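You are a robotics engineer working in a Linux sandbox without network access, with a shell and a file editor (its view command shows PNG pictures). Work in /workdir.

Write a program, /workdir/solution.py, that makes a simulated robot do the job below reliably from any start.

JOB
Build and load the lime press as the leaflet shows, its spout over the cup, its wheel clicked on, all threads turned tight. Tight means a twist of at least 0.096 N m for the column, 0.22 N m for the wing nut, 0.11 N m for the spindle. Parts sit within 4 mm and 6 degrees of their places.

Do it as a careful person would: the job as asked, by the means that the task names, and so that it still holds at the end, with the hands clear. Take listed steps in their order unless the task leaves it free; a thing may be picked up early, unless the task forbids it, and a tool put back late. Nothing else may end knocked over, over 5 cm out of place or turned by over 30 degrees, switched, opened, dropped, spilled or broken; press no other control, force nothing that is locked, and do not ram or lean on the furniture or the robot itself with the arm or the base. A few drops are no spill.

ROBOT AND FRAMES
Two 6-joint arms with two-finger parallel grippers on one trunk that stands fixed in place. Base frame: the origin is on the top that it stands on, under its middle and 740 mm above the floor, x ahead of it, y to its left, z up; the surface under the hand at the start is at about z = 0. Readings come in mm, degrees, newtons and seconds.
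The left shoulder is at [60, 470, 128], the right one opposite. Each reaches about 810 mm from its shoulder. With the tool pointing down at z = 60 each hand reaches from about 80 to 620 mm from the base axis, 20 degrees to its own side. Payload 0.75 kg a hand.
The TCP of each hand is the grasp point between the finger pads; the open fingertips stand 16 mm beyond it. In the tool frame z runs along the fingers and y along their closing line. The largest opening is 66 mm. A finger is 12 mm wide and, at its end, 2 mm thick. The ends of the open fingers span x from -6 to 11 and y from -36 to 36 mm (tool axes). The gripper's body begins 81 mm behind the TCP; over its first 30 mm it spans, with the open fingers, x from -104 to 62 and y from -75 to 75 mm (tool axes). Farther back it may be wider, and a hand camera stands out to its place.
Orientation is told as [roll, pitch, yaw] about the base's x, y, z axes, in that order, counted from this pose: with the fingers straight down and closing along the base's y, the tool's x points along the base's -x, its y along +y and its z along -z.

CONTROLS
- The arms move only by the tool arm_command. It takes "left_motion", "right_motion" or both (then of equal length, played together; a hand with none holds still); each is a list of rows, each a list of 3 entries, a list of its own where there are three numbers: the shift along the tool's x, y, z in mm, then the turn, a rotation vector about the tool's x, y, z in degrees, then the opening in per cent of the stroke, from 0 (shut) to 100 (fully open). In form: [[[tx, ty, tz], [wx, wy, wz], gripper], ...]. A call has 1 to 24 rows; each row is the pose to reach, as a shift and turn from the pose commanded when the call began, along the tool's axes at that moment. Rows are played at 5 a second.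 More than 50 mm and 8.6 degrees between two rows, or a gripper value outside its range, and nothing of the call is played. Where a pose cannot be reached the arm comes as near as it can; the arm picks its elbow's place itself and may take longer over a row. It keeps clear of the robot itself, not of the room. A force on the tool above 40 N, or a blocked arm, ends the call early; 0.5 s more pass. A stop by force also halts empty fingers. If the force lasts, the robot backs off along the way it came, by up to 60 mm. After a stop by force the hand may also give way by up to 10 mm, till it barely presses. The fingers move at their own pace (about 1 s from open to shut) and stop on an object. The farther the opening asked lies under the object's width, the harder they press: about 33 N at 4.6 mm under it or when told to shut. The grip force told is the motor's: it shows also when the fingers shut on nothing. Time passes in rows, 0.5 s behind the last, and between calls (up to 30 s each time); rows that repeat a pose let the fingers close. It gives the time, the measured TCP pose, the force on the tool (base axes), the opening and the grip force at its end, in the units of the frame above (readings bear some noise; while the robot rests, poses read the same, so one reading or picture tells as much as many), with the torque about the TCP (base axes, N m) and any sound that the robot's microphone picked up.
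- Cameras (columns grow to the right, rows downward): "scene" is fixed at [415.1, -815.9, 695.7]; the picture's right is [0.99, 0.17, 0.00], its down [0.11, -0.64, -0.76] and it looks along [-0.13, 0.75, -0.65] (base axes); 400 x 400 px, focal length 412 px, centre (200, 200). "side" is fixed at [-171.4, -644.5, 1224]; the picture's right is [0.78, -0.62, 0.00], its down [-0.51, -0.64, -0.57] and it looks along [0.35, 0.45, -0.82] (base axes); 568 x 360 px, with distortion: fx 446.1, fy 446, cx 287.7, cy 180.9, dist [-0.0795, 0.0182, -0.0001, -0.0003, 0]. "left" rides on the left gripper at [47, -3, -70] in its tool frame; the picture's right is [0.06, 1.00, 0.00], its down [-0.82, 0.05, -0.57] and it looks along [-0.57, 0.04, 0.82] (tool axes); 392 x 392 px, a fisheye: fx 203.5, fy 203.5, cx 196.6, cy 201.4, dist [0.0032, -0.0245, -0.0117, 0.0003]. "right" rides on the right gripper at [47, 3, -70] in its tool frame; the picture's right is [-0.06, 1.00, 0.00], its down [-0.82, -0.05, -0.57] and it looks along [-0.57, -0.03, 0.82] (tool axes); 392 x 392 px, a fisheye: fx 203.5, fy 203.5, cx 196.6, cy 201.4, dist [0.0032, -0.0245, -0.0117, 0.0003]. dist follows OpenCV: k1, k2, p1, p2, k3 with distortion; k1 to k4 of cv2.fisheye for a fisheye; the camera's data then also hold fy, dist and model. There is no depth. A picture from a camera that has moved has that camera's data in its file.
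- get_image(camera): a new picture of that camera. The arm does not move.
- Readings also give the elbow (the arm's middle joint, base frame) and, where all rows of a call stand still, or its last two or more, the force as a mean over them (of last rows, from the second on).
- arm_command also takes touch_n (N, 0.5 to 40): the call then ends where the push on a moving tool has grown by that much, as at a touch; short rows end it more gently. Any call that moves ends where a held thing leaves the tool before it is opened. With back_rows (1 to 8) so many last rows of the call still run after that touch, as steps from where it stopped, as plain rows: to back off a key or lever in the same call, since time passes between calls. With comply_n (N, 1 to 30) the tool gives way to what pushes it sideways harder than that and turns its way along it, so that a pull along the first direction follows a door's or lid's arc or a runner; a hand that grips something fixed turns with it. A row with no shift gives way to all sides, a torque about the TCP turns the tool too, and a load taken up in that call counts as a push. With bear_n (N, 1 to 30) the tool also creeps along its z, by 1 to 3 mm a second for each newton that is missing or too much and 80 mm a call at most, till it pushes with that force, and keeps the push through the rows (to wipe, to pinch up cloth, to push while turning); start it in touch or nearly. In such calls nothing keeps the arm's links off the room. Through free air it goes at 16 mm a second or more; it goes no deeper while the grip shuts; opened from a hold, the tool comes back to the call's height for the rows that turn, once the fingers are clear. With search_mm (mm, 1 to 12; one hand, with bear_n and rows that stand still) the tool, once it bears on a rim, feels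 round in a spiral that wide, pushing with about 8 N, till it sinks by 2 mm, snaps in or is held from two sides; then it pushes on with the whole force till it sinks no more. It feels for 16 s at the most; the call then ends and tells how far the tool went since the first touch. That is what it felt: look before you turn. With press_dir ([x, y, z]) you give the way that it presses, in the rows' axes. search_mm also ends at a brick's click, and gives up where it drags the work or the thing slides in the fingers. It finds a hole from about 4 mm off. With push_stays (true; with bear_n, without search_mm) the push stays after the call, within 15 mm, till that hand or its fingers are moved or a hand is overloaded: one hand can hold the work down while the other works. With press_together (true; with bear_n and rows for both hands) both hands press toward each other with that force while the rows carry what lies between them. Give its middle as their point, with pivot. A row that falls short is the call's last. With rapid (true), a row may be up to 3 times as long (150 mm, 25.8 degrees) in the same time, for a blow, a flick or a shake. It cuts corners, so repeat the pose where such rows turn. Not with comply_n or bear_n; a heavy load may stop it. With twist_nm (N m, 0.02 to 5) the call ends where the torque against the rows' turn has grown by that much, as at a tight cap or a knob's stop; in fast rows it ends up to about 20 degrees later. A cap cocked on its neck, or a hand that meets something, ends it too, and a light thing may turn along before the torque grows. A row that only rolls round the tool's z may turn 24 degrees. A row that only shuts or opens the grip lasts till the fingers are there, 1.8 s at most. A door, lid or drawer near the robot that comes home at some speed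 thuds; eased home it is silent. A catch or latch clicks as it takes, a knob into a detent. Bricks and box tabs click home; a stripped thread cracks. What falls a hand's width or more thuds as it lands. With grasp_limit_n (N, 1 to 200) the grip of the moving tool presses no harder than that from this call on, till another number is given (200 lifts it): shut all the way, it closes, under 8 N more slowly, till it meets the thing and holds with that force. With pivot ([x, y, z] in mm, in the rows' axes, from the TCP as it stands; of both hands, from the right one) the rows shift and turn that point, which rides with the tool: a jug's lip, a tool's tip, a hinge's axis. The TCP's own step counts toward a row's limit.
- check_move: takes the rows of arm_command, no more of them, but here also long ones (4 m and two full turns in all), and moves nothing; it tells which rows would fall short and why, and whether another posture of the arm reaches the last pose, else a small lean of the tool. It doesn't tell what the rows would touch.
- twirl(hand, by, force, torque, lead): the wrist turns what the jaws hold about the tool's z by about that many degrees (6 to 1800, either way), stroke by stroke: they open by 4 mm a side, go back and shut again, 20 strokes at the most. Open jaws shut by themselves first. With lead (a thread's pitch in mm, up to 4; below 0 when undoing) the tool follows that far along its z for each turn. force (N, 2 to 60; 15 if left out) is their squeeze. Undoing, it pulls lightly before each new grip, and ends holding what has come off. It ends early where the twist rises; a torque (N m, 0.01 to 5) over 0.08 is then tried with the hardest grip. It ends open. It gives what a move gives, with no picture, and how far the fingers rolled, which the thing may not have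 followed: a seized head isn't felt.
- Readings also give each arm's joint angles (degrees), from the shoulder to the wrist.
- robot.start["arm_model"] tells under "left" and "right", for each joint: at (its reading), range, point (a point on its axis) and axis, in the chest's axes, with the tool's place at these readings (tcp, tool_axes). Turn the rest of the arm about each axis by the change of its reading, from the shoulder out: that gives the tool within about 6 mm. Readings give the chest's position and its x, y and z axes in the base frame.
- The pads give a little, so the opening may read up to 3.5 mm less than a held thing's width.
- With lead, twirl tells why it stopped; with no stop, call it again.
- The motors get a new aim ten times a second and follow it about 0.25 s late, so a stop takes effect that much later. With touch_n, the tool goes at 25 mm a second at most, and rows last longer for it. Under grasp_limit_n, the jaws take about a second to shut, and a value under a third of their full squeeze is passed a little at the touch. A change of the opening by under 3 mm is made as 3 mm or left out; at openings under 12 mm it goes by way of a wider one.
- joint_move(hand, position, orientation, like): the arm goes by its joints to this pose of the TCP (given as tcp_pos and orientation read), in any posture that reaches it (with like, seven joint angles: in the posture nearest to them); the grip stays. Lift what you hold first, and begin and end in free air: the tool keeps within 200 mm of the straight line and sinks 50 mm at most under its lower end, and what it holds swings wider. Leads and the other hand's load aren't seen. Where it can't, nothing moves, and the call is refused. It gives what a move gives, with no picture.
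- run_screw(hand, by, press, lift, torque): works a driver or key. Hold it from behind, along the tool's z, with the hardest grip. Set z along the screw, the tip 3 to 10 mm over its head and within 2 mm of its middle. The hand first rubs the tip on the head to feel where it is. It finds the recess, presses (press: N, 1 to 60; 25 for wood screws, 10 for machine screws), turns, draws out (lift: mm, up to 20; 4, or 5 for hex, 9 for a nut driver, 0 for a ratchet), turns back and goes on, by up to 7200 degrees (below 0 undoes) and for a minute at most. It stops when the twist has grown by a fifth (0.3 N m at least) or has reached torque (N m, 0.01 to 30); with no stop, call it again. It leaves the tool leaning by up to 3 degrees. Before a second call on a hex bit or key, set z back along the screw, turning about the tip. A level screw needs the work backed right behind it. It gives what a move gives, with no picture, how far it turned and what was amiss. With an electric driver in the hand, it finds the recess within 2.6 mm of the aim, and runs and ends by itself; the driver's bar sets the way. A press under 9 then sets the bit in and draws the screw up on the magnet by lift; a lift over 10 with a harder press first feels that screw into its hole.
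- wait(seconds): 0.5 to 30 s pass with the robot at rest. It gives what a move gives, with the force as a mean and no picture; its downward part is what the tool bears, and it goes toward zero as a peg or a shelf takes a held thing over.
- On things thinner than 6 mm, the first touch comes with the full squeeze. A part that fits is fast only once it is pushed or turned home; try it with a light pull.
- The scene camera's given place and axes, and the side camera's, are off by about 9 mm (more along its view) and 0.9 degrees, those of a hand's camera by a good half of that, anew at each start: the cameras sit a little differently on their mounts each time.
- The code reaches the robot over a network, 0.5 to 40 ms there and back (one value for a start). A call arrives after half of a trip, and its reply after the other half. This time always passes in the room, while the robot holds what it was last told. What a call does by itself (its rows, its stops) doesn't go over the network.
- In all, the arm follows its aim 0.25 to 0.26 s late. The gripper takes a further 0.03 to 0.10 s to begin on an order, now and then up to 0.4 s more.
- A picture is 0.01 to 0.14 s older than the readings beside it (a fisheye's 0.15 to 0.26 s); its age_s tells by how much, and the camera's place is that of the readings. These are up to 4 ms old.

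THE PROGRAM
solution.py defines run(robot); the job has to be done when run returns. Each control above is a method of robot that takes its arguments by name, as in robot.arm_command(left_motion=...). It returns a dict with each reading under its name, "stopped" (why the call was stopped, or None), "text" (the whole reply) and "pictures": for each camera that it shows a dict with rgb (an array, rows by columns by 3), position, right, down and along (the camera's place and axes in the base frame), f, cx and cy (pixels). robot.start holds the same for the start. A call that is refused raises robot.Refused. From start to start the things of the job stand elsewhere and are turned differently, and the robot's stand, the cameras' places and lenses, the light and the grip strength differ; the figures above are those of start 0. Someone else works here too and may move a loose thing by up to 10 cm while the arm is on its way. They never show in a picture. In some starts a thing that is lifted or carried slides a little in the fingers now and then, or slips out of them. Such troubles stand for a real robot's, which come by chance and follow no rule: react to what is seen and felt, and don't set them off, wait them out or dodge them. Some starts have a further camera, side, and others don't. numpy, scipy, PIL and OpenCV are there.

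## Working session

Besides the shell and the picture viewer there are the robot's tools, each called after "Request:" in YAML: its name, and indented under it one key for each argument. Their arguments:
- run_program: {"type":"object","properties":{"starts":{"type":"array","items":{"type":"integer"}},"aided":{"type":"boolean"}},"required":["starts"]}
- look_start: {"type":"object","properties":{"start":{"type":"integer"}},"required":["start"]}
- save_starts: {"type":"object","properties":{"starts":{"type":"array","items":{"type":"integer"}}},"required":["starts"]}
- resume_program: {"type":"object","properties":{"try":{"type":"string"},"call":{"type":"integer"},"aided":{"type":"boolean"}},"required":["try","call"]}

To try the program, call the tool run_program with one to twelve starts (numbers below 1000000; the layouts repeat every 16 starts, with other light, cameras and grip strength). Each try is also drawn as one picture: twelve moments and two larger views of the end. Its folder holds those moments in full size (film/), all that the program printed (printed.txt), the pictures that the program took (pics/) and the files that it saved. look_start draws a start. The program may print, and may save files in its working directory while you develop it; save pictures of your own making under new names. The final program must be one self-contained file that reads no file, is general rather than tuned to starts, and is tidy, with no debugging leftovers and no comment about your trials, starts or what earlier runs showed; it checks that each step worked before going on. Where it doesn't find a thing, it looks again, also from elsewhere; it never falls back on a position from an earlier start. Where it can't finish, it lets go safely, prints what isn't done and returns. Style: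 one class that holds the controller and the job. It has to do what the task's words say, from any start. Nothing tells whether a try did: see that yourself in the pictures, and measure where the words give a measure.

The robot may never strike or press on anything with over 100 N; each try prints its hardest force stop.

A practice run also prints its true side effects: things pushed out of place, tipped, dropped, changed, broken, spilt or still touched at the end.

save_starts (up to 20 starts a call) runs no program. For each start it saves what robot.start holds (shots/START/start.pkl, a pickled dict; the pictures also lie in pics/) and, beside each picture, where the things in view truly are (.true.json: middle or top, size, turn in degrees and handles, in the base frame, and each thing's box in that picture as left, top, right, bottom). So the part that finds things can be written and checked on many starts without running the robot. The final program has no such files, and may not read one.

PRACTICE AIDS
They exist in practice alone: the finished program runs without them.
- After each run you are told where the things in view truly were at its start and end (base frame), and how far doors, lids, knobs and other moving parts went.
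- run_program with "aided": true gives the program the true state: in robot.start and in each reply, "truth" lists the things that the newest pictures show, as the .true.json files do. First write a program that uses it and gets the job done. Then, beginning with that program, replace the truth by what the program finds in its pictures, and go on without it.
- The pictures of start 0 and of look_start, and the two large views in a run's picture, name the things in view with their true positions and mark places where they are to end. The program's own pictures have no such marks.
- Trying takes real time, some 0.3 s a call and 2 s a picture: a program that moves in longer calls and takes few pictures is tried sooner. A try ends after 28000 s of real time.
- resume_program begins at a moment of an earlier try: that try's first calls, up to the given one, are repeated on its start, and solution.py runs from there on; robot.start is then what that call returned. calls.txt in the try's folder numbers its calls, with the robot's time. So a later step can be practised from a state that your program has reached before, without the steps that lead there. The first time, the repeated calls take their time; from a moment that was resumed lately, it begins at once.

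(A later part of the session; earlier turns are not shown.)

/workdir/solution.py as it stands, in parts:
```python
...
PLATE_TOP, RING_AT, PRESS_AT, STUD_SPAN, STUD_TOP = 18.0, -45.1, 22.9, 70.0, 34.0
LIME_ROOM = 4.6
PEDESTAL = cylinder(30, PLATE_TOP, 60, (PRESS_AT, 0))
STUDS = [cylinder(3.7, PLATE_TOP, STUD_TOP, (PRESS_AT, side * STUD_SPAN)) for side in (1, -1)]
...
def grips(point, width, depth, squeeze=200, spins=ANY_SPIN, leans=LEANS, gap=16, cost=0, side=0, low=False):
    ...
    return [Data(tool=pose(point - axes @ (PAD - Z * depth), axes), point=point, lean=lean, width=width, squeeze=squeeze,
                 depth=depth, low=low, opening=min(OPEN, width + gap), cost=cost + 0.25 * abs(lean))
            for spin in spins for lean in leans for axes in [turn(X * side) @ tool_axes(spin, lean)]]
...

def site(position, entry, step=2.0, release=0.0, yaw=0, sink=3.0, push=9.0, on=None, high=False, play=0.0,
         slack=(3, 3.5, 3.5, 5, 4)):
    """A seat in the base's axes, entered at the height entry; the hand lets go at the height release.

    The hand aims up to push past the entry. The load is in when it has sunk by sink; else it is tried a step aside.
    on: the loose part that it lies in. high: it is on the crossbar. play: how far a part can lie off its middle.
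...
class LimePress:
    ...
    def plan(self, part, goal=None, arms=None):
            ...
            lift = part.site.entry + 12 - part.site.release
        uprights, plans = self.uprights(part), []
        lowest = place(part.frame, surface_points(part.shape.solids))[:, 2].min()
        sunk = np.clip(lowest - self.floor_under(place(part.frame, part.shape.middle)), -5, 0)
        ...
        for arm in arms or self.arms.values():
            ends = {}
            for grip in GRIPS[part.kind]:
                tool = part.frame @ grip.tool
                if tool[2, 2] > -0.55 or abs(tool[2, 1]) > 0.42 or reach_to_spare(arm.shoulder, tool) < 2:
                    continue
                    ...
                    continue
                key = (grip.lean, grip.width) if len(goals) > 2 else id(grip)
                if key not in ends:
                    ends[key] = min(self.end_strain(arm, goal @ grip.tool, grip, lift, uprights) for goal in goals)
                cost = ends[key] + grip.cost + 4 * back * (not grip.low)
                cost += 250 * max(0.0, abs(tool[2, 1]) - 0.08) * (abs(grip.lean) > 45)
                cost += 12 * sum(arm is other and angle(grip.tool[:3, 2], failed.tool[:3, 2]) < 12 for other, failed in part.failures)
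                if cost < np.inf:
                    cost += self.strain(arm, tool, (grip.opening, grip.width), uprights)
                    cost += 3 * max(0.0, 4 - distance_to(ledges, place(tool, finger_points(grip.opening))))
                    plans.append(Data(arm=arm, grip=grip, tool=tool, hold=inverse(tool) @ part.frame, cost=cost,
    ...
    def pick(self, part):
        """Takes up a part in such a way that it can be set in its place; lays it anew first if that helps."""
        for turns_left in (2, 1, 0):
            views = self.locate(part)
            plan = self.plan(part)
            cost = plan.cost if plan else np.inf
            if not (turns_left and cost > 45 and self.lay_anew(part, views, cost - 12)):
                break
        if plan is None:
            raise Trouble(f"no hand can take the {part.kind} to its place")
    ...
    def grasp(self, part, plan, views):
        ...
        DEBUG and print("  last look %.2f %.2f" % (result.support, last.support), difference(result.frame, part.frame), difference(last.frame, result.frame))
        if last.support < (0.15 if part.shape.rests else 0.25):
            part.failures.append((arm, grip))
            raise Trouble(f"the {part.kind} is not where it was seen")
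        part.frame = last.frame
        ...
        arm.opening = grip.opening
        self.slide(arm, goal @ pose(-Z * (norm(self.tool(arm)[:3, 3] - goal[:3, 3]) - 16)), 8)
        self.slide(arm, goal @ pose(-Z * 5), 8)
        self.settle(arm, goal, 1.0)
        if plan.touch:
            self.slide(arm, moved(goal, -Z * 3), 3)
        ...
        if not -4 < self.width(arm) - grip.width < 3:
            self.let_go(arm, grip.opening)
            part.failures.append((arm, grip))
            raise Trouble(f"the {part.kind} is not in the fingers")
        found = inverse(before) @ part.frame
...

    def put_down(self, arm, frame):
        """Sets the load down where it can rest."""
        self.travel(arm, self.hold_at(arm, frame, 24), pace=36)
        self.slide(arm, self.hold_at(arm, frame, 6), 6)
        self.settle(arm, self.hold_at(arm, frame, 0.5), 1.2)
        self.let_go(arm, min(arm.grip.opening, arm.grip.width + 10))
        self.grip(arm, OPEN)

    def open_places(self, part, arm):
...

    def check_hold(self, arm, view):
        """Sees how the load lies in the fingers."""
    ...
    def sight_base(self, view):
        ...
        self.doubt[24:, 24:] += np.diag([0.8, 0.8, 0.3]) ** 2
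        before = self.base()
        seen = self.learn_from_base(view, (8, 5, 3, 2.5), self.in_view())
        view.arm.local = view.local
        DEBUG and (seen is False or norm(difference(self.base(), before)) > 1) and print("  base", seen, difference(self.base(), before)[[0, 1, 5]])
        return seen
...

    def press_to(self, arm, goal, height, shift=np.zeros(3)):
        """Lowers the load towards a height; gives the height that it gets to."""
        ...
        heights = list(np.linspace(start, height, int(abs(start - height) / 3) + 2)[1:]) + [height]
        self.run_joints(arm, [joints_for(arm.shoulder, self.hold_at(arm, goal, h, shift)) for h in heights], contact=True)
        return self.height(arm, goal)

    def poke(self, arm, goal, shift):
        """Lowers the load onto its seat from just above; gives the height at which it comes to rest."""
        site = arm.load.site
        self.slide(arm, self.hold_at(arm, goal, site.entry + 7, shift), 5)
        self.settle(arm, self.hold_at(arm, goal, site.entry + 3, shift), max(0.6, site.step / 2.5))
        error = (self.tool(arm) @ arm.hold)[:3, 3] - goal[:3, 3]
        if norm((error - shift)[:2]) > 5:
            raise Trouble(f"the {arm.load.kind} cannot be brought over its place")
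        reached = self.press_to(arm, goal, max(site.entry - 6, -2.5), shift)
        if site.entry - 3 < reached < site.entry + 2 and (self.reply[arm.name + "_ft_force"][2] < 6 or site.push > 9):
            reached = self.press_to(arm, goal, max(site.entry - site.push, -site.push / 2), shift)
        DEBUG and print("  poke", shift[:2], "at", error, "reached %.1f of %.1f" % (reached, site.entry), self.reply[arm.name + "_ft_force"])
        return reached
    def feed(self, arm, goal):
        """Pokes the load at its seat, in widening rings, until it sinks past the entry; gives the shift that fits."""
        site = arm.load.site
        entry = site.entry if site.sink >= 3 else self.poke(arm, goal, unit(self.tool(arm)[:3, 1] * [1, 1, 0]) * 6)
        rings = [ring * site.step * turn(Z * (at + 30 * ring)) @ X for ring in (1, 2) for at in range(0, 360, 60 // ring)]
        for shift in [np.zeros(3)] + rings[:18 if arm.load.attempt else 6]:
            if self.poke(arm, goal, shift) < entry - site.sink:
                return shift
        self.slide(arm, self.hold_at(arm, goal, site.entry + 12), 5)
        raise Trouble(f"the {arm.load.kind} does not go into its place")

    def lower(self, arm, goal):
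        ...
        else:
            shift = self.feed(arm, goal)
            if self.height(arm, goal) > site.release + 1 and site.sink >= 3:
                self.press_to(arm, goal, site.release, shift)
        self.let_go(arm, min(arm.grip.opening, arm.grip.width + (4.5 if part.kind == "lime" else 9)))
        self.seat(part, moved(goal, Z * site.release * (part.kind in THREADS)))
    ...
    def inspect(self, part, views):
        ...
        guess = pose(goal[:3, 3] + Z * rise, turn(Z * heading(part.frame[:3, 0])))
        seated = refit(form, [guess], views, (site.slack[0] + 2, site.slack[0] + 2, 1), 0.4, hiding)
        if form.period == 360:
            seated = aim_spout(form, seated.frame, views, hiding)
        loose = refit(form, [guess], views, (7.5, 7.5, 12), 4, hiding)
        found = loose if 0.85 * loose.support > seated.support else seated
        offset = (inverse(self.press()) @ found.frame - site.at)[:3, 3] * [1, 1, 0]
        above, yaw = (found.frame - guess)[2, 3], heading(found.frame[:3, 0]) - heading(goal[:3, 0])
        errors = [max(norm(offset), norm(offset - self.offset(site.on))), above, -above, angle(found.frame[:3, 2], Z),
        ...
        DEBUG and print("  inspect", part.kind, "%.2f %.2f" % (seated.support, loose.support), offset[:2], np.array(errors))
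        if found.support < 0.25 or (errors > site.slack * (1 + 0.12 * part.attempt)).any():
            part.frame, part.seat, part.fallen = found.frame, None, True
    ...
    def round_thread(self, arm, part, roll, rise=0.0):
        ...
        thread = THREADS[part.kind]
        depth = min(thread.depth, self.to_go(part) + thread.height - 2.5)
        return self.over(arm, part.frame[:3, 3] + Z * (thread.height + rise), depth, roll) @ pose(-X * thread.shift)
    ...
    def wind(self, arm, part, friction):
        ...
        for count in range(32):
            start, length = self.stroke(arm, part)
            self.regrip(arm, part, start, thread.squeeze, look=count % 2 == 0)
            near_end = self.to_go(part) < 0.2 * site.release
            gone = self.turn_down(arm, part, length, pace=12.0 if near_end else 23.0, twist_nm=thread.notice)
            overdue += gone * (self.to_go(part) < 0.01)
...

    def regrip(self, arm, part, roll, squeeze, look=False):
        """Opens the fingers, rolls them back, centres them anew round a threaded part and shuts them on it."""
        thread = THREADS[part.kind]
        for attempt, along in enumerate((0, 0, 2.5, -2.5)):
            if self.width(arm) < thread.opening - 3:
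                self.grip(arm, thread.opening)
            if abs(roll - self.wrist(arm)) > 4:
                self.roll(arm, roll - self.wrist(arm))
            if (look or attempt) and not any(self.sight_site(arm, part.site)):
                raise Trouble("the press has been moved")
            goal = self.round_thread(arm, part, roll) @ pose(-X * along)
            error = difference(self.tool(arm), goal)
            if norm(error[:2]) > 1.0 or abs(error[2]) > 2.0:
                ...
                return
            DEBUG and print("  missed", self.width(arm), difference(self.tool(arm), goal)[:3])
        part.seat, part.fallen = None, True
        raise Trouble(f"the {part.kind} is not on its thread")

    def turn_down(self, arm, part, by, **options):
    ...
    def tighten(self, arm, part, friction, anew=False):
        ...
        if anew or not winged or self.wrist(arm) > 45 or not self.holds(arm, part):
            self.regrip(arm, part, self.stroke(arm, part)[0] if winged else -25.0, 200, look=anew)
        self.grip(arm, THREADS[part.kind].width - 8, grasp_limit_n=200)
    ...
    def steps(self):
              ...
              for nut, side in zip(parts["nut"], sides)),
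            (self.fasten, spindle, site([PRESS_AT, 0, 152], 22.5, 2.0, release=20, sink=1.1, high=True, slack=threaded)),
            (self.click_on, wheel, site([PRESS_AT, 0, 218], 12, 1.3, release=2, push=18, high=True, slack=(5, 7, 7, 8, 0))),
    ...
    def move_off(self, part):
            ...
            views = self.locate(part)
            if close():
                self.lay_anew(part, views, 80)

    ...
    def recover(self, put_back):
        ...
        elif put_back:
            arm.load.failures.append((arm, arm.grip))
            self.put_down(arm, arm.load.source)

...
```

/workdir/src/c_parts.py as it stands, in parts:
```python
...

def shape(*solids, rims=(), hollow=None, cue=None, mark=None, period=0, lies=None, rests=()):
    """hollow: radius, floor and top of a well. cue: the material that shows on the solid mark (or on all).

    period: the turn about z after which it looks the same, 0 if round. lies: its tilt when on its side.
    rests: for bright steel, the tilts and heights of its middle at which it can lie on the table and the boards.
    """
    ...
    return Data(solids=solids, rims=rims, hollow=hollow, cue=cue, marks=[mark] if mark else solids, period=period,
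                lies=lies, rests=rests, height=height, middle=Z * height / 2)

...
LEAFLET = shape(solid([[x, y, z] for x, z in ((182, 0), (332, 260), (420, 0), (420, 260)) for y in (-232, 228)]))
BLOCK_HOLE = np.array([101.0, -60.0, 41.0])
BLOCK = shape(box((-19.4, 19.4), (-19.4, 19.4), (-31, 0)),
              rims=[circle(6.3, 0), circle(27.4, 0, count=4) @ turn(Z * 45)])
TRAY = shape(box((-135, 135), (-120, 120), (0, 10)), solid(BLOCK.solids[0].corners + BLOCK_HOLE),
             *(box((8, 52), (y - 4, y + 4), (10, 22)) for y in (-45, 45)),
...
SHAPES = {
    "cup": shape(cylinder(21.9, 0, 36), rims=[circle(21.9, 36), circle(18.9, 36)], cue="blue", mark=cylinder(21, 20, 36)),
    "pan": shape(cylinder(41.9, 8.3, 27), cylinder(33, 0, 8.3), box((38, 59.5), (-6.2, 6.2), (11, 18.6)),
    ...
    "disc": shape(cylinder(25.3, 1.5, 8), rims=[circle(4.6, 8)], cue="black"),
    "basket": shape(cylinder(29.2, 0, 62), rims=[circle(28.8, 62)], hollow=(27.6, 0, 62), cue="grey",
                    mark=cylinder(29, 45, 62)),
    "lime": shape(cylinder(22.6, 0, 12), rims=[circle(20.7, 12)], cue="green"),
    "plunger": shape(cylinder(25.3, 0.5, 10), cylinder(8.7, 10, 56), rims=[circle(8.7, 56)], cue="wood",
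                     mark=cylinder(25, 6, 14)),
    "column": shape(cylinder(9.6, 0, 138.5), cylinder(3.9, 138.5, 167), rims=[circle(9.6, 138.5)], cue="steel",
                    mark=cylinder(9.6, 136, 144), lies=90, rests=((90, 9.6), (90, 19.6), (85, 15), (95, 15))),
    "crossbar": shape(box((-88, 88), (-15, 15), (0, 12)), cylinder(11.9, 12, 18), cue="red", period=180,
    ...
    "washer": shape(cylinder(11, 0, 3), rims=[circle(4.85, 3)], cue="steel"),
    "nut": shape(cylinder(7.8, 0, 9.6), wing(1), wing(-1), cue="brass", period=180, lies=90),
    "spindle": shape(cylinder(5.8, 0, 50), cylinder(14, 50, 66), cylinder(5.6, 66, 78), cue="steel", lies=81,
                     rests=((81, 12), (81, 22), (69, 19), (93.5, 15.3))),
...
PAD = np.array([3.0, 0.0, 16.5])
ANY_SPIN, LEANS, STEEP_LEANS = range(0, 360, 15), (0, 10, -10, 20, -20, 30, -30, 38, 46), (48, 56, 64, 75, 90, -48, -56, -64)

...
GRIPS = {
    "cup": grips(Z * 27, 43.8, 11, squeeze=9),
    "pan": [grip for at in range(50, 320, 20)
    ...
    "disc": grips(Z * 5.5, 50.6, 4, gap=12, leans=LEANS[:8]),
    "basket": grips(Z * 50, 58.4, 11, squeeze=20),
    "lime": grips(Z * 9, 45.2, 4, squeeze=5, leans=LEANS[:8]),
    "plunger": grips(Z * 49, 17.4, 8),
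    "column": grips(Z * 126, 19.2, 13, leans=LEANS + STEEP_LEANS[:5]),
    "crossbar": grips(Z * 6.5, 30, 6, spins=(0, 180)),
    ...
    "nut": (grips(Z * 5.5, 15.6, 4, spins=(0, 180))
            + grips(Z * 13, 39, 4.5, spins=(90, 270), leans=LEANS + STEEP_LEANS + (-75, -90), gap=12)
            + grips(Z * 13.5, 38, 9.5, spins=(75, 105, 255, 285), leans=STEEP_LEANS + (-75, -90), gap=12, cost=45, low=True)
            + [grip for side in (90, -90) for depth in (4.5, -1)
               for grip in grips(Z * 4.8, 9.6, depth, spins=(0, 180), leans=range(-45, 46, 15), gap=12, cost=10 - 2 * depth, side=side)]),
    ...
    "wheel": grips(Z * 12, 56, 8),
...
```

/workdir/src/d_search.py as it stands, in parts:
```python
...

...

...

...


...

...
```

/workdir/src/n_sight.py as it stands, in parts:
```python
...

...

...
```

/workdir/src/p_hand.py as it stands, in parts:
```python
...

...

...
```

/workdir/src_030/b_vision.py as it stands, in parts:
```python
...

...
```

```bash
cd /workdir && cp -r src src_031
cat > e1.py <<'E'
from ed import sub
# ---- shapes
sub('''def shape(*solids, rims=(), hollow=None, cue=None, mark=None, period=0, lies=None, rests=()):''','''def shape(*solids, rims=(), hollow=None, cue=None, mark=None, period=0, lies=(), tips=0, rests=()):''')
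sub('''    period: the turn about z after which it looks the same, 0 if round. lies: its tilt when on its side.
''','''    period: the turn about z after which it looks the same, 0 if round. lies: the tilts at which it rests when toppled.
    tips: a tilt from which it still rights itself.
''')
sub("lies=lies, rests=rests, height","lies=lies, tips=tips, rests=rests, height")
sub('''BLOCK_HOLE = np.array([101.0, -60.0, 41.0])
BLOCK = shape(box((-19.4, 19.4), (-19.4, 19.4), (-31, 0)),
              rims=[circle(6.3, 0), circle(27.4, 0, count=4) @ turn(Z * 45)])
TRAY = shape(box((-135, 135), (-120, 120), (0, 10)), solid(BLOCK.solids[0].corners + BLOCK_HOLE),''','''TRAY = shape(box((-135, 135), (-120, 120), (0, 10)), box((81.6, 120.4), (-79.4, -40.6), (10, 41)),''')
sub('''shape(cylinder(21.9, 0, 36), rims=[circle(21.9, 36), circle(18.9, 36)], cue="blue", mark=cylinder(21, 20, 36)),''',
'''shape(cylinder(21.9, 0, 36), rims=[circle(21.9, 36), circle(18.9, 36), circle(21.9, 0)], cue="blue",
                 mark=cylinder(21, 20, 36), lies=(90, 180), tips=28),''')
sub('''rims=[circle(28.8, 62)], hollow=(27.6, 0, 62), cue="grey",
                    mark=cylinder(29, 45, 62)),''','''rims=[circle(28.8, 62), circle(28.8, 0)], hollow=(27.6, 0, 62), cue="grey",
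                    mark=cylinder(29, 45, 62), lies=(90,), tips=22),''')
sub('''rims=[circle(8.7, 56)], cue="wood",
                     mark=cylinder(25, 6, 14)),''','''rims=[circle(8.7, 56), circle(25.3, 0.5)],
                     cue="wood", mark=cylinder(25, 6, 14), lies=(110,), tips=34),''')
sub("lies=90, rests=((90, 9.6)","lies=(90,), rests=((90, 9.6)")
sub('cue="brass", period=180, lies=90)','cue="brass", period=180, lies=(90, 119), tips=40)')
sub('cue="steel", lies=81,','cue="steel", lies=(81,),')
sub('''    "cup": grips(Z * 27, 43.8, 11, squeeze=9),''','''    "cup": (grips(Z * 27, 43.8, 11, squeeze=9)
            + grips(Z * 18, 43.8, 8, squeeze=9, leans=(56, 68, 135, 146, -56, -68, -135, -146), cost=30)),''')
sub('''    "basket": grips(Z * 50, 58.4, 11, squeeze=20),''','''    "basket": grips(Z * 50, 58.4, 11, squeeze=20) + grips(Z * 35, 58.4, 9, squeeze=20, leans=(54, 66, -54, -66), cost=30),''')
sub('''    "plunger": grips(Z * 49, 17.4, 8),''','''    "plunger": grips(Z * 49, 17.4, 8) + grips(Z * 34, 17.4, 6, leans=(68, 78, 88, -68, -78, -88), cost=30),''')
sub('''            + grips(Z * 13, 39, 4.5, spins=(90, 270), leans=LEANS + STEEP_LEANS + (-75, -90), gap=12)
            + grips(Z * 13.5, 38, 9.5, spins=(75, 105, 255, 285), leans=STEEP_LEANS + (-75, -90), gap=12, cost=45, low=True)
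            + [grip for side in (90, -90) for depth in (4.5, -1)
               for grip in grips(Z * 4.8, 9.6, depth, spins=(0, 180), leans=range(-45, 46, 15), gap=12, cost=10 - 2 * depth, side=side)]),''',
'''            + grips(Z * 13, 39, 4.5, spins=(90, 270), leans=LEANS + (56,), gap=12)
            + grips(Z * 13, 39, 4.5, spins=(90, 270), leans=(75, 90, -75, -90), gap=12, cost=40)
            + [grip for side in (90, -90)
               for grip in grips(Z * 4.8, 9.6, -1, spins=(0, 180), leans=range(-45, 46, 15), gap=12, side=side)]),''')
sub('''    "spindle": grips(Z * 58, 28, 8, leans=LEANS + STEEP_LEANS) + grips(Z * 38, 11.6, 4, leans=(64, 75, 90), gap=12, cost=40),''',
'''    "spindle": (grips(Z * 58, 28, 8, leans=LEANS + (48, 56, -48, -56, -64)) + grips(Z * 58, 28, 8, leans=(64, 75), cost=15)
                + grips(Z * 38, 11.6, 4, leans=(64, 75, 90), gap=12, cost=40)),''')
sub('''ANY_SPIN, LEANS, STEEP_LEANS = range(0, 360, 15), (0, 10, -10, 20, -20, 30, -30, 38, 46), (48, 56, 64, 75, 90, -48, -56, -64)''',
'''ANY_SPIN, LEANS = range(0, 360, 15), (0, 10, -10, 20, -20, 30, -30, 38, 46)''')
sub("leans=LEANS + STEEP_LEANS[:5]),","leans=LEANS + (56, 64, 75, -48, -56, -64)),")
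sub('''"nut": Data(height=6, depth=8, shift=1.5, width=15.6, held=(13.8, 16.2), opening=52,''','''"nut": Data(height=6, depth=7, shift=1.5, width=15.6, held=(13.8, 16.2), opening=62,''')
# ---- vision
sub('''    """The visible edges of a shape: the outlines of its solids, its upper rims and the floor of its hollow."""''','''    """The visible edges of a shape: the outlines of its solids, the rims that face the eye and the floor of its hollow."""''')
sub('''        if eye[2] - rim[0, 2] > 0.15 * norm(eye - rim.mean(0)):''','''        side = 1 if rim[0, 2] > 1 else -1
        if side * (eye[2] - rim[0, 2]) > 0.15 * norm(eye - rim.mean(0)):''')
sub("hidden(edges[:, 0] + Z * 0.1, eye, body)","hidden(edges[:, 0] + Z * 0.1 * side, eye, body)")
sub('''def pixel_rays(lens, pixels):
    flat = (np.asarray(pixels, float) - lens.centre) / lens.f
    radius = np.linalg.norm(flat, axis=-1, keepdims=True) + 1e-9
    k, grid = lens.dist, np.linspace(0, 1.35, 200)
    t = grid * grid
    theta = np.interp(radius, grid * (1 + t * (k[0] + t * (k[1] + t * (k[2] + t * k[3])))), grid)
    return np.concatenate([flat / radius * np.sin(theta), np.cos(theta)], -1)


''','')
sub('''def best_shifts(form, guesses''','''def slopes_met(view, field, edges, shifts):
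    """How well a view rises inward at edge samples that are moved by each of the shifts."""
    at = project(view, edges)
    inward = unit(at[:, 1] - at[:, 0])[:, ::-1] * [1, -1]
    inward *= np.sign(((at[:, 2] - at[:, 0]) * inward).sum(1, keepdims=True))
    return (sample(field, project(view, edges[:, 0] + shifts[:, None])) * inward).sum((1, 2))


def search_base(frame, views):
    """The frame at which the base's edges meet most red edges, up to 110 mm and 36 degrees from an earlier one."""
    steps, yaws = np.arange(-111, 112, 3.0), np.arange(-36, 37, 3.0)
    shifts = np.array(list(itertools.product(steps, steps, [0])))
    scores = np.zeros((len(yaws), len(shifts)))
    for view in views:
        field = slope_field(cv2.GaussianBlur(red_image(view.rgb), (0, 0), 1.2)) * (view.blocked == 0)[..., None]
        for yaw, score in zip(yaws, scores):
            guess = frame @ pose(rotation=turn(Z * yaw))
            score += slopes_met(view, field, place(guess, base_edges(place(inverse(guess), view.camera[:3, 3]))[::2]), shifts)
    yaw, shift = np.unravel_index(scores.argmax(), scores.shape)
    return moved(frame @ pose(rotation=turn(Z * yaws[yaw])), shifts[shift])


def best_shifts(form, guesses''')
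sub('''            at = project(view, edges)
            inward = unit(at[:, 1] - at[:, 0])[:, ::-1] * [1, -1]
            inward *= np.sign(((at[:, 2] - at[:, 0]) * inward).sum(1, keepdims=True))
            total += (sample(field, project(view, edges[:, 0] + shifts[:, None])) * inward).sum((1, 2)) / (len(edges) + 10)
''','''            total += slopes_met(view, field, edges, shifts) / (len(edges) + 10)
''')
sub('''            scores[index] += edges_met(view, field, edges, np.zeros((1, 3)))[0]''','''            scores[index] += edges_met(view, field, edges, np.zeros((1, 3)))[0] - 0.1 * len(edges)''')
sub('''def levelled(form, frame):
    return pose(place(frame, form.middle) - form.middle, turn(Z * heading(frame[:3, 0])))
''','''def levelled(form, frame):
    axes = turn(Z * heading(frame[:3, 0])) @ turn(X * 180 * (frame[2, 2] < 0))
    return pose(place(frame, form.middle) - axes @ form.middle, axes)


def spun(form, frame):
    """A frame at all those turns about its axis that are hard to tell from afar."""
    return [frame @ pose(rotation=turn(Z * yaw)) for yaw in range(0, 180 if form.cue == "brass" else 1, 15)]
''')
sub('''    result = refit(form, [frame, level], views, (span, span, 6), 6, hiding)''','''    result = refit(form, [frame] + spun(form, level), views, (span, span, 6), 6, hiding)''')
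sub('''        rolls = (-16, 0, 16) if form.period else (0,)
        guesses = [swung(swung(frame, middle, axis * roll), middle, Z * yaw) for roll in rolls for yaw in range(0, 360, 15)]''',
'''        even = swung(frame, middle, turn_vector(turn_onto(frame[:3, 0], unit(frame[:3, 0] * [1, 1, 0])))) if form.period else frame
        guesses = [swung(swung(even, middle, axis * roll), middle, Z * yaw)
                   for roll in ((-17, 0, 17) if form.period else (0,)) for yaw in range(0, 360, 15)]''')
sub('''def colour_match(form''','''def evidence(result):
    return (result.support - 0.3) * result.count


def rest_anyhow(form, point, views, floors, hiding):
    """The likeliest of all poses in which a part can come to rest on a floor near a point of it."""
    fits = []
    for tilt in (0, *form.lies):
        yaws = range(0, (360 if tilt % 180 else form.period) or 1, 15)
        guesses = [pose(point, turn(Z * yaw)) @ resting(form, tilt) for yaw in yaws]
        fits.append(rest_near(form, best_shifts(form, guesses, views, (12, 12, 1.5), hiding, 1)[0], views, floors, hiding, 4.5))
    return max(fits, key=evidence)


def colour_match(form''')
sub("turn(Y * (form.lies if lying else 0))","turn(Y * (form.lies[0] if lying else 0))")
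sub('''        tilts = (form.lies,) if part.kind == "spindle" else (0, form.lies) if form.lies and (part.fallen or part.kind == "nut") else (0,)''',
'''        tilts = form.lies if part.kind == "spindle" else (0, *form.lies[:part.fallen or part.kind == "nut"])''')
# ---- base
sub('''        before = self.base_guess, self.errors.copy(), self.doubt.copy()
        with contextlib.suppress(Trouble):
            self.place_base(views)
            if sum(bool(self.learn_from_base(view, (22, 14, 8, 5, 3, 2.5), self.in_view())) for view in views) > 1:
                return
        self.base_guess, self.errors, self.doubt = before
        self.follow_base()

    def place_base(self, views):
        """Takes a first guess of the base's place from its red plate."""
        patch = find_patch(views, "red", PLATE_TOP, 4)
        if patch is None:
            raise Trouble("the base is not to be seen")
        self.base_guess = pose(patch[:3, 3], turn(Z * wrap(heading(patch[:3, 1]), 180)))
        self.errors[24:], self.doubt[24:], self.doubt[:, 24:] = 0, 0, 0
        self.doubt[24:, 24:] = np.diag([15, 15, 4]) ** 2
''','''        before = self.base_guess, self.errors.copy(), self.doubt.copy()
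        self.place_base(search_base(self.base(), views))
        if sum(bool(self.learn_from_base(view, (10, 6, 4, 2.5), self.in_view())) for view in views) < 2:
            self.base_guess, self.errors, self.doubt = before
            self.follow_base()

    def place_base(self, guess):
        """Starts from a rough guess of the base's place."""
        self.base_guess, self.errors[24:], self.doubt[24:], self.doubt[:, 24:] = guess, 0, 0, 0
        self.doubt[24:, 24:] = np.diag([15, 15, 4]) ** 2
        self.follow_base()
''')
sub('''        self.place_base(views)
        for arm in (right, left):''','''        patch = find_patch(views, "red", PLATE_TOP, 4)
        if patch is None:
            patch = find_patch(views + self.look_round(15), "red", PLATE_TOP, 8)
        if patch is None:
            raise Trouble("the base is not to be seen")
        self.place_base(pose(patch[:3, 3], turn(Z * wrap(heading(patch[:3, 1]), 180))))
        for arm in (right, left):''')
# ---- looking
sub('''    def look_at(self, arm, part, earlier=(), farther=0):
        """Takes a close view of a part, from a direction unlike those of the earlier views."""
        target = place(part.frame, part.shape.middle)''','''    def look_at(self, arm, part, earlier=(), farther=0):
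        """Takes a close view of a part, from a direction unlike those of the earlier views; a third one from above."""
        target, above = place(part.frame, part.shape.middle), len(earlier) > 1''')
sub('''            effort = 0.1 * np.abs(joints_for(arm.shoulder, goal) - now).max()
            options.append((0.3 * distance + 0.3 * abs(lean - 15) + 0.05 * abs(roll) + alike + effort, eye, goal))''',
'''            effort = 0.1 * np.abs(joints_for(arm.shoulder, goal) - now).max()
            slant = 3 * angle(eye - target, Z) if above else 0.3 * abs(lean - 15)
            options.append((0.3 * distance + slant + 0.05 * abs(roll) + alike + effort, eye, goal))''')
sub('''        """Two views of the place where a part is thought to be; none if the hand cannot get there."""
        arm, views = arm or self.nearest_arm(part.frame[:3, 3]), []
        with contextlib.suppress(Trouble):
            for _ in range(2):''','''        """Views of the place where a part is thought to be; none if the hand cannot get there."""
        arm, views = arm or self.nearest_arm(part.frame[:3, 3]), []
        with contextlib.suppress(Trouble):
            for _ in range(3 if part.kind == "pan" and not farther else 2):''')
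sub('''        result = rest_near(part.shape, part.frame, views, self.floors(), self.obstacles([part]))
        colour = colour_match(part.shape, result.frame, views)
''','''        form, hiding, middle = part.shape, self.obstacles([part]), place(part.frame, part.shape.middle)
        result, floor = rest_near(form, part.frame, views, self.floors(), hiding), self.floor_under(middle)
        if form.tips and (part.fallen or part.kind == "nut") and middle[2] < floor + 45:
            result = max(result, rest_anyhow(form, np.r_[middle[:2], floor], views, self.floors(), hiding), key=evidence)
        colour = colour_match(form, result.frame, views)
''')
sub('''        poor = result.support < (0.35 if part.shape.rests else 0.42) or colour < (0.5 if part.kind == "nut" else 0.3)
        if poor or any(norm(place(twin - result.frame, part.shape.middle)) < 9 for twin in twins):
            return False
        part.frame = result.frame
        return True
''','''        at_home = part.site is not None and norm((result.frame - self.goal(part))[:3, 3]) < 10 + part.site.release
        poor = result.support < (0.35 if form.rests else 0.42) or colour < (0.5 if part.kind == "nut" else 0.3) * (0.3 if at_home else 1)
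        if poor or any(norm(place(twin - result.frame, form.middle)) < 9 for twin in twins):
            return False
        part.frame = result.frame
        self.refit_boards(views)
        return True

    def refit_boards(self, views):
        """Takes the places of the boards from close views that show enough of them."""
        for board in self.boards.values():
            if norm((board.frame - views[0].camera)[:2, 3]) < 260:
                result = fit_part(board.shape, board.frame, views, (3, 3, 0.02, 0.01, 0.01, 1), (10, 6, 3, 2), hiding=self.placed())
                DEBUG and result.count > 80 and result.support > 0.45 and norm((result.frame - board.frame)[:2, 3]) > 4 and print("  board %.2f" % result.support, difference(result.frame, board.frame)[[0, 1, 5]])
                if result.count > 80 and result.support > 0.45:
                    board.frame = result.frame
''')
E
python3 e1.py; cat ed.py
```

```text
import glob
def sub(a,b,n=1):
    F=[f for f in sorted(glob.glob('/workdir/src/*.py')) if a in open(f).read()]
    assert len(F)==1,(F,a); s=open(F[0]).read(); assert n!=1 or s.count(a)==1,(s.count(a),a); open(F[0],'w').write(s.replace(a,b))
```

```bash
cd /workdir && cat > e2.py <<'E'
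from ed import sub
sub('''        uprights, plans = self.uprights(part), []
        lowest =''','''        uprights, ends = self.uprights(part), {}

        def onward(arm, grip):
            key = (arm.name, (grip.lean, grip.width, grip.point[2]) if len(goals) > 2 else id(grip))
            if key not in ends:
                ends[key] = min(self.end_strain(arm, goal @ grip.tool, grip, lift, uprights) for goal in goals)
            return ends[key]

        return self.best_grip(part, onward, arms)

    def best_grip(self, part, onward, arms=None):
        """The best hand and grip to take a part up with, given what speaks against each of them afterwards."""
        uprights, plans = self.uprights(part), []
        lowest =''')
sub('''            ends = {}
            for grip in GRIPS[part.kind]:
                tool = part.frame @ grip.tool
                if tool[2, 2] > -0.55 or abs(tool[2, 1]) > 0.42 or reach_to_spare(arm.shoulder, tool) < 2:''','''            for grip in GRIPS[part.kind]:
                tool = part.frame @ grip.tool
                if tool[2, 2] > -0.55 or abs(tool[2, 1]) > (0.58 if grip.side else 0.42) or reach_to_spare(arm.shoulder, tool) < 2:''')
sub('''                key = (grip.lean, grip.width) if len(goals) > 2 else id(grip)
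                if key not in ends:
                    ends[key] = min(self.end_strain(arm, goal @ grip.tool, grip, lift, uprights) for goal in goals)
                cost = ends[key] + grip.cost + 4 * back * (not grip.low)
                cost += 250 * max(0.0, abs(tool[2, 1]) - 0.08) * (abs(grip.lean) > 45)
                cost += 12 * sum(arm is other and angle(grip.tool[:3, 2], failed.tool[:3, 2]) < 12 for other, failed in part.failures)
                if cost < np.inf:
                    cost += self.strain(arm, tool, (grip.opening, grip.width), uprights)
''','''                cost = self.strain(arm, tool, (grip.opening, grip.width), uprights) + grip.cost + 4 * back * (not grip.low)
                if cost < np.inf:
                    cost += 250 * max(0.0, abs(tool[2, 1]) - 0.08) * (abs(grip.lean) > 45) + onward(arm, grip)
                    cost += 15 * sum(arm is other and norm(difference(tool, failed)[3:]) < 20 for other, failed in part.failures)
''')
sub('''                 depth=depth, low=low, opening=min(OPEN, width + gap), cost=cost + 0.25 * abs(lean))''','''                 depth=depth, low=low, side=side, opening=min(OPEN, width + gap), cost=cost + 0.25 * abs(lean))''')
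sub('''        for turns_left in (2, 1, 0):
            views = self.locate(part)
            plan = self.plan(part)
            cost = plan.cost if plan else np.inf
            if not (turns_left and cost > 45 and self.lay_anew(part, views, cost - 12)):
                break
''','''        for turns_left in (3, 2, 1, 0):
            views = self.locate(part)
            if turns_left and self.stand_up(part, views):
                continue
            plan = self.plan(part)
            cost = plan.cost if plan else np.inf
            if not (turns_left > 1 and cost > 45 and self.lay_anew(part, views, cost - 12)):
                break
''')
sub('''        if last.support < (0.15 if part.shape.rests else 0.25):
            part.failures.append((arm, grip))
''','''        if last.support < (0.15 if part.shape.rests else 0.25):
            part.failures.append((arm, plan.tool))
''')
sub('''        self.slide(arm, goal @ pose(-Z * (norm(self.tool(arm)[:3, 3] - goal[:3, 3]) - 16)), 8)
        self.slide(arm, goal @ pose(-Z * 5), 8)
        self.settle(arm, goal, 1.0)
''','''        for short in (norm(self.tool(arm)[:3, 3] - goal[:3, 3]) - 16, 5):
            self.slide(arm, goal @ pose(-Z * short), 8, touch_n=18)
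            if self.pressed(arm) and norm(self.tool(arm)[:3, 3] - goal[:3, 3]) > 9:
                part.failures += [(arm, plan.tool)] * 2
                raise Trouble(f"something is in the way to the {part.kind}")
        self.settle(arm, goal, 1.0)
''')
sub('''            self.let_go(arm, grip.opening)
            part.failures.append((arm, grip))
''','''            self.let_go(arm, grip.opening)
            part.failures.append((arm, plan.tool))
''')
sub('''            arm.load.failures.append((arm, arm.grip))
''','''            arm.load.failures.append((arm, arm.load.source @ inverse(arm.hold)))
''')
sub('''    def put_down(self, arm, frame):
        """Sets the load down where it can rest."""
        self.travel(arm, self.hold_at(arm, frame, 24), pace=36)
        self.slide(arm, self.hold_at(arm, frame, 6), 6)
        self.settle(arm, self.hold_at(arm, frame, 0.5), 1.2)
        self.let_go(arm, min(arm.grip.opening, arm.grip.width + 10))
        self.grip(arm, OPEN)
''','''    def put_down(self, arm, frame, on_edge=False):
        """Sets the load down where it can rest, or on an edge from which it tips over."""
        self.travel(arm, self.hold_at(arm, frame, 24), pace=36)
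        self.slide(arm, self.hold_at(arm, frame, 6), 6)
        self.settle(arm, self.hold_at(arm, frame, 0.5), 1.2)
        if on_edge:
            self.slide(arm, self.hold_at(arm, frame, -4), 2, contact=True)
        DEBUG and print("  put", difference(self.tool(arm) @ arm.hold, frame), self.reply[arm.name + "_ft_force"], self.width(arm))
        self.let_go(arm, min(arm.grip.opening, arm.grip.width + (8 if arm.grip.side else 10)))
        if abs(self.tool(arm)[2, 1]) > 0.3:
            self.slide(arm, moved(self.tool(arm), Z * 30), 12)
        self.grip(arm, OPEN)
''')
sub('''    def check_hold(self, arm, view):''','''    def stand_up(self, part, views):
        """Takes a toppled part and sets it on its edge, so that it tips upright or, from its head, onto its side."""
        form, uprights, ends = part.shape, self.uprights(part), {}
        if not form.tips or part.frame[2, 2] > 0.6:
            return False
        rest = 90 * (part.frame[2, 2] < -0.8)
        places = {arm.name: self.open_places(part, arm)[:50] for arm in self.arms.values()}

        def releases(arm, grip):
            for point, swing, share in itertools.product(places[arm.name], (0, 35, -35), (1, 0.92, 0.84, 0.76, 0.6, 0.3)):
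                yaw = heading(point - arm.shoulder) + swing
                axes = turn(Z * yaw) @ turn(Y * (rest + share * form.tips)) @ turn(-Z * heading(grip.tool[:3, 2]))
                tool = pose(point - Z * min((body.corners @ axes[2]).min() for body in form.solids), axes) @ grip.tool
                if reach_to_spare(arm.shoulder, moved(tool, Z * 24)) > 2 and reach_to_spare(arm.shoulder, tool @ pose(-Z * 25)) > 2:
                    yield self.strain(arm, tool, [grip.width + 8], uprights) + 40 * share ** 4, tool

        def release(arm, grip):
            key = arm.name, *np.round(grip.tool[2], 2)
            if key not in ends:
                options = sorted(releases(arm, grip), key=lambda option: option[0])[:8] if angle(grip.tool[:3, 2], -Z) > rest + 50 else []
                ends[key] = next((option for option in options if self.allowed(arm, option[1])), (np.inf, None))
            return ends[key]

        plan = self.best_grip(part, lambda arm, grip: release(arm, grip)[0])
        if plan:
            goal = release(plan.arm, plan.grip)[1] @ inverse(plan.grip.tool)
            DEBUG and print("  stand up at", goal[:3, 3], "tilt %.0f" % angle(goal[:3, 2], Z), "tool", release(plan.arm, plan.grip)[1][2, :3] * 10)
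            self.put_down(self.lift(self.grasp(part, plan, views)), goal, on_edge=True)
            back = swung(goal, goal[:3, 3], unit(np.cross(goal[:3, 2], Z)) * (angle(goal[:3, 2], Z) - rest))
            part.frame, part.fallen = moved(back, -Z * (place(back, surface_points(form.solids))[:, 2].min() - self.floor_under(goal[:3, 3]))), True
        return bool(plan)

    def check_hold(self, arm, view):''')
sub('''            if close():
                self.lay_anew(part, views, 80)''','''            if close() and not self.stand_up(part, views):
                self.lay_anew(part, views, 80)''')
# ---- feeding
sub('''        if site.entry - 3 < reached < site.entry + 2 and (self.reply[arm.name + "_ft_force"][2] < 6 or site.push > 9):''',
'''        if site.entry - SURELY_IN < reached < site.entry + 3 and (self.reply[arm.name + "_ft_force"][2] < 6 or site.push > 9):''')
sub('''        """Pokes the load at its seat, in widening rings, until it sinks past the entry; gives the shift that fits."""
        site = arm.load.site
        entry = site.entry if site.sink >= 3 else self.poke(arm, goal, unit(self.tool(arm)[:3, 1] * [1, 1, 0]) * 6)
        rings = [ring * site.step * turn(Z * (at + 30 * ring)) @ X for ring in (1, 2) for at in range(0, 360, 60 // ring)]
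        for shift in [np.zeros(3)] + rings[:18 if arm.load.attempt else 6]:
            if self.poke(arm, goal, shift) < entry - site.sink:
                return shift
        self.slide(arm, self.hold_at(arm, goal, site.entry + 12), 5)
''','''        """Pokes the load at its seat until it sinks past the entry; gives the goal as it has been felt.

        Where it does not go in at once, the height of the rim tells how far off the camera has been along its line
        of sight, and the load is tried in widening rings round the place that follows from that.
        """
        site, tool = arm.load.site, self.tool(arm)
        sight = unit(goal[:3, 3] + Z * site.entry - place(tool, arm.mount[:3, 3]))
        rim = self.poke(arm, goal) if site.sink > 3 else -np.inf
        if -np.inf < rim < site.entry - SURELY_IN:
            return goal
        if rim < site.entry - 2:
            rim = self.poke(arm, moved(goal, unit(tool[:3, 1] * [1, 1, 0]) * (4.5 if site.sink > 3 else 6)))
        error = np.clip(rim - site.entry, -4, 6)
        goal = moved(goal, Z * error + (error - 0.4) * np.array([*sight[:2], 0]) * sight[2] / max(sight[2] ** 2, 0.5))
        rings = [ring * site.step * turn(Z * (at + 30 * ring)) @ X for ring in (1, 2) for at in range(0, 360, 60 // ring)]
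        for shift in [np.zeros(3)] + rings[:18 if arm.load.attempt else 6]:
            if self.poke(arm, moved(goal, shift)) < site.entry - site.sink:
                return moved(goal, shift)
        self.slide(arm, self.hold_at(arm, goal, site.entry + 12), 5)
''')
sub('''            shift = self.feed(arm, goal)
            if self.height(arm, goal) > site.release + 1 and site.sink >= 3:
                self.press_to(arm, goal, site.release, shift)
''','''            felt = self.feed(arm, goal)
            if self.height(arm, felt) > site.release + 1 and site.sink > 3:
                self.press_to(arm, felt, site.release)
            if part.kind == "column" and felt is not goal:
                self.check_hold(arm, self.look(arm))
                if norm((self.tool(arm) @ arm.hold - felt)[:2, 3]) > 7:
                    raise Trouble("the column has slid off its stud")
''')
sub('''    def press_to(self, arm, goal, height, shift=np.zeros(3)):''','''    def press_to(self, arm, goal, height):''')
sub("self.hold_at(arm, goal, h, shift)) for h in heights]","self.hold_at(arm, goal, h)) for h in heights]")
sub('''    def poke(self, arm, goal, shift):''','''    def poke(self, arm, goal):''')
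sub('''        self.slide(arm, self.hold_at(arm, goal, site.entry + 7, shift), 5)
        self.settle(arm, self.hold_at(arm, goal, site.entry + 3, shift), max(0.6, site.step / 2.5))
        error = (self.tool(arm) @ arm.hold)[:3, 3] - goal[:3, 3]
        if norm((error - shift)[:2]) > 5:''','''        self.slide(arm, self.hold_at(arm, goal, site.entry + 7), 5)
        self.settle(arm, self.hold_at(arm, goal, site.entry + 3), max(0.6, site.step / 2.5))
        error = (self.tool(arm) @ arm.hold)[:3, 3] - goal[:3, 3]
        if norm(error[:2]) > 5:''')
sub("max(site.entry - 6, -2.5), shift)","max(site.entry - 6.5, -2.5))")
sub("max(site.entry - site.push, -site.push / 2), shift)","max(site.entry - site.push, -site.push / 2))")
sub('''print("  poke", shift[:2], "at", error, "reached %.1f of %.1f" % (reached, site.entry), self.reply[arm.name + "_ft_force"])''','''print("  poke", (goal - self.goal(arm.load))[:3, 3], "at", error, "reached %.1f" % (reached - site.entry), self.reply[arm.name + "_ft_force"])''')
sub("yaw=0, sink=3.0, push=9.0","yaw=0, sink=3.5, push=9.0")
sub("release=20, sink=1.1,","release=20, sink=1.35,")
sub("LIME_ROOM = 4.6\n","LIME_ROOM, SURELY_IN = 4.6, 5.2\n")
sub("The load is in when it has sunk by sink; else it is tried a step aside.","The load is in when it has sunk by sink under the rim; else it is tried a step aside.")
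sub('''        seated = refit(form, [guess], views, (site.slack[0] + 2''','''        seated = refit(form, spun(form, guess), views, (site.slack[0] + 2''')
sub('''        loose = refit(form, [guess], views, (7.5, 7.5, 12), 4, hiding)''','''        loose = refit(form, [pose(guess[:3, 3], seated.frame[:3, :3])], views, (7.5, 7.5, 12), 4, hiding)''')
sub("site.slack * (1 + 0.12 * part.attempt)","site.slack * (1 + 0.18 * part.attempt)")
sub("slack=(3, 3.5, 3.5, 5, 4)):","slack=(3.5, 4, 4, 5, 4)):")
sub('''        above, yaw = (found.frame - guess)[2, 3], heading(found.frame[:3, 0]) - heading(goal[:3, 0])''','''        above, yaw = (found.frame - guess)[2, 3], heading(found.frame[:3, 0]) - heading(goal[:3, 0])''')
# ---- winding
sub('''        depth = min(thread.depth, self.to_go(part) + thread.height - 2.5)''','''        depth = min(thread.depth, self.to_go(part) + thread.height - 3)''')
sub('''            near_end = self.to_go(part) < 0.2 * site.release
''','''            if part.kind == "spindle" and self.to_go(part) > site.release - 3:
                self.slide(arm, moved(self.tool(arm), -Z * 5), 3, contact=True)
            near_end = self.to_go(part) < 0.2 * site.release
''')
sub('''            start, length = self.stroke(arm, part)
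            self.regrip(arm, part, start, thread.squeeze, look=count % 2 == 0)
''','''            self.regrip(arm, part, thread.squeeze, look=count % 2 == 0)
''')
sub('''            gone = self.turn_down(arm, part, length, pace=12.0 if near_end else 23.0, twist_nm=thread.notice)''',
'''            gone = self.turn_down(arm, part, self.stroke(arm, part)[1], pace=12.0 if near_end else 23.0, twist_nm=thread.notice)''')
sub('''    def regrip(self, arm, part, roll, squeeze, look=False):
        """Opens the fingers, rolls them back, centres them anew round a threaded part and shuts them on it."""
        thread = THREADS[part.kind]
        for attempt, along in enumerate((0, 0, 2.5, -2.5)):
            if self.width(arm) < thread.opening - 3:
                self.grip(arm, thread.opening)
            if abs(roll - self.wrist(arm)) > 4:
                self.roll(arm, roll - self.wrist(arm))
            if (look or attempt) and not any(self.sight_site(arm, part.site)):
                raise Trouble("the press has been moved")
            goal = self.round_thread(arm, part, roll) @ pose(-X * along)
''','''    def regrip(self, arm, part, squeeze, look=False, start=None):
        """Opens the fingers, rolls them back, centres them anew round a threaded part and shuts them on it.

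        Round a nut they roll well above the crossbar, and a quarter turn on where they have met its wings.
        """
        thread, winged = THREADS[part.kind], part.kind == "nut"
        for attempt, along in enumerate((0, 0, 0, 2.5, -2.5)):
            roll = self.stroke(arm, part)[0] if start is None else start
            if self.width(arm) < thread.opening - 3:
                self.grip(arm, thread.opening)
            if winged and (self.tool(arm) - self.round_thread(arm, part, 0))[2, 3] < 6:
                self.slide(arm, self.round_thread(arm, part, self.wrist(arm), 9), 5)
            if abs(roll - self.wrist(arm)) > 4:
                self.roll(arm, roll - self.wrist(arm))
            if (look or attempt) and not any(self.sight_site(arm, part.site)):
                raise Trouble("the press has been moved")
            arm.opening = min(arm.opening, 44)
            goal = self.round_thread(arm, part, roll) @ pose(-X * along)
''')
sub('''            DEBUG and print("  missed", self.width(arm), difference(self.tool(arm), goal)[:3])
''','''            DEBUG and print("  missed", self.width(arm), difference(self.tool(arm), goal)[:3])
            if winged and self.width(arm) > 24:
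                self.seat(part, pose(part.frame[:3, 3], turn(Z * heading(self.tool(arm)[:3, 1]))))
''')
sub('''            self.regrip(arm, part, self.stroke(arm, part)[0] if winged else -25.0, 200, look=anew)''','''            self.regrip(arm, part, 200, look=anew, start=None if winged else -25.0)''')
sub('''        before = self.base()
        seen = self.learn_from_base''','''        DEBUG and setattr(self, "was", self.base())
        seen = self.learn_from_base''')
sub('''norm(difference(self.base(), before)) > 1) and print("  base", seen, difference(self.base(), before)[[0, 1, 5]])''','''norm(difference(self.base(), self.was)) > 1) and print("  base", seen, difference(self.base(), self.was)[[0, 1, 5]])''')
E
python3 e2.py && ./build.sh ex_full.py && python3 lint.py solution.py | grep -v "unused local\|bad call shape"; cat t34.py; grep -n "hold_at(.*shift\|hold_at(.*push" src/*.py | cut -c1-160
```

```text
unused globals ['STUD_TOP', 'say', 'P', 'run']
dup []
no attr was 1763
no attr was 1763
unused methods ['__init__', 'build']
clash set()
from off import *
import json
LimePress.allowed=lambda *a:True
ROLL=int(sys.argv.pop(1))
def true_nuts(s):
    seen={}
    for f in glob.glob(f'shots/{s}/pics/*.true.json'):
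        d=json.load(open(f)); T=d['things'] if isinstance(d,dict) else d
        for t in T:
            if 'nut' in t['name']: seen[tuple(t['centre'])]=t
    out=[]
    for t in seen.values():
        R=turn(Z*t['yaw'])@turn(X*t['tilt'])@turn(Z*(18*ROLL if t['tilt']>80 else 0)); t['centre'][2]+=0.6*(t['tilt']>80); out.append(pose(np.array(t['centre'])-R@SHAPES['nut'].middle,R))
    return out
for s in map(int,sys.argv[1:]):
    try: L=load(f'008_start{s}' if s<12 else f'024_start{s}')
    except Exception as e: print(s,e); continue
    c=ctl(L); c.started=False; c.drift=np.eye(4); c.busy=None; c.reply={'left_grip_width':66,'right_grip_width':66}
    for a in c.arms.values(): a.load=None
    t=time.time(); c.take_stock([c.aligned(v) for v in L.views[:14]]); out=['stock %.0fs missing %s'%(time.time()-t,[p.kind for p in c.parts if p.frame is None])]; c.started=True
    tn=true_nuts(s)
    for p in [p for p in c.parts if p.kind=='nut']:
        i=int(np.argmin([norm(f[:3,3]-p.frame[:3,3]) for f in tn])); out.append('d%.0f'%norm(place(tn[i]-p.frame,p.shape.middle))); p.frame=tn.pop(i)
    c.locate=lambda p,arm=None:[Data(arm=c.nearest_arm(p.frame[:3,3]))]
    def grasp(part,plan,views): out.append('[%s %s l%d w%d c%d]'%(part.kind,plan.arm.name[0],plan.grip.lean,plan.grip.width,plan.cost)); c.cur=part; return plan.arm
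    def put(arm,goal): c.cur.frame=goal; out.append('->'+str(goal[:2,3].round()))
    c.grasp,c.put_down,c.lift=grasp,put,lambda a:a
    for f,p in c.steps():
        t=time.time()
        if f==c.move_off:
            d=distance_to([(c.base(),[PLATE])],place(p.frame,p.shape.middle)[None])
            if d<59: out.append('close%.0f'%d); f(p)
        else:
            if p.kind in('nut','spindle'):
                try: c.pick(p)
                except Trouble as e: out.append(str(e))
            c.seat(p,c.goal(p))
        if time.time()-t>4: out.append('(%.0fs)'%(time.time()-t))
    print(s,' '.join(out),flush=True)
src/q_set.py:75:    def hold_at(self, arm, goal, height, shift=np.zeros(3)):
src/q_set.py:235:            self.settle(arm, self.hold_at(arm, goal, lift, 0.5 * push), 1.0, 2)
src/q_set.py:236:            self.settle(arm, self.hold_at(arm, goal, lift, push), 0.7, 1)
```

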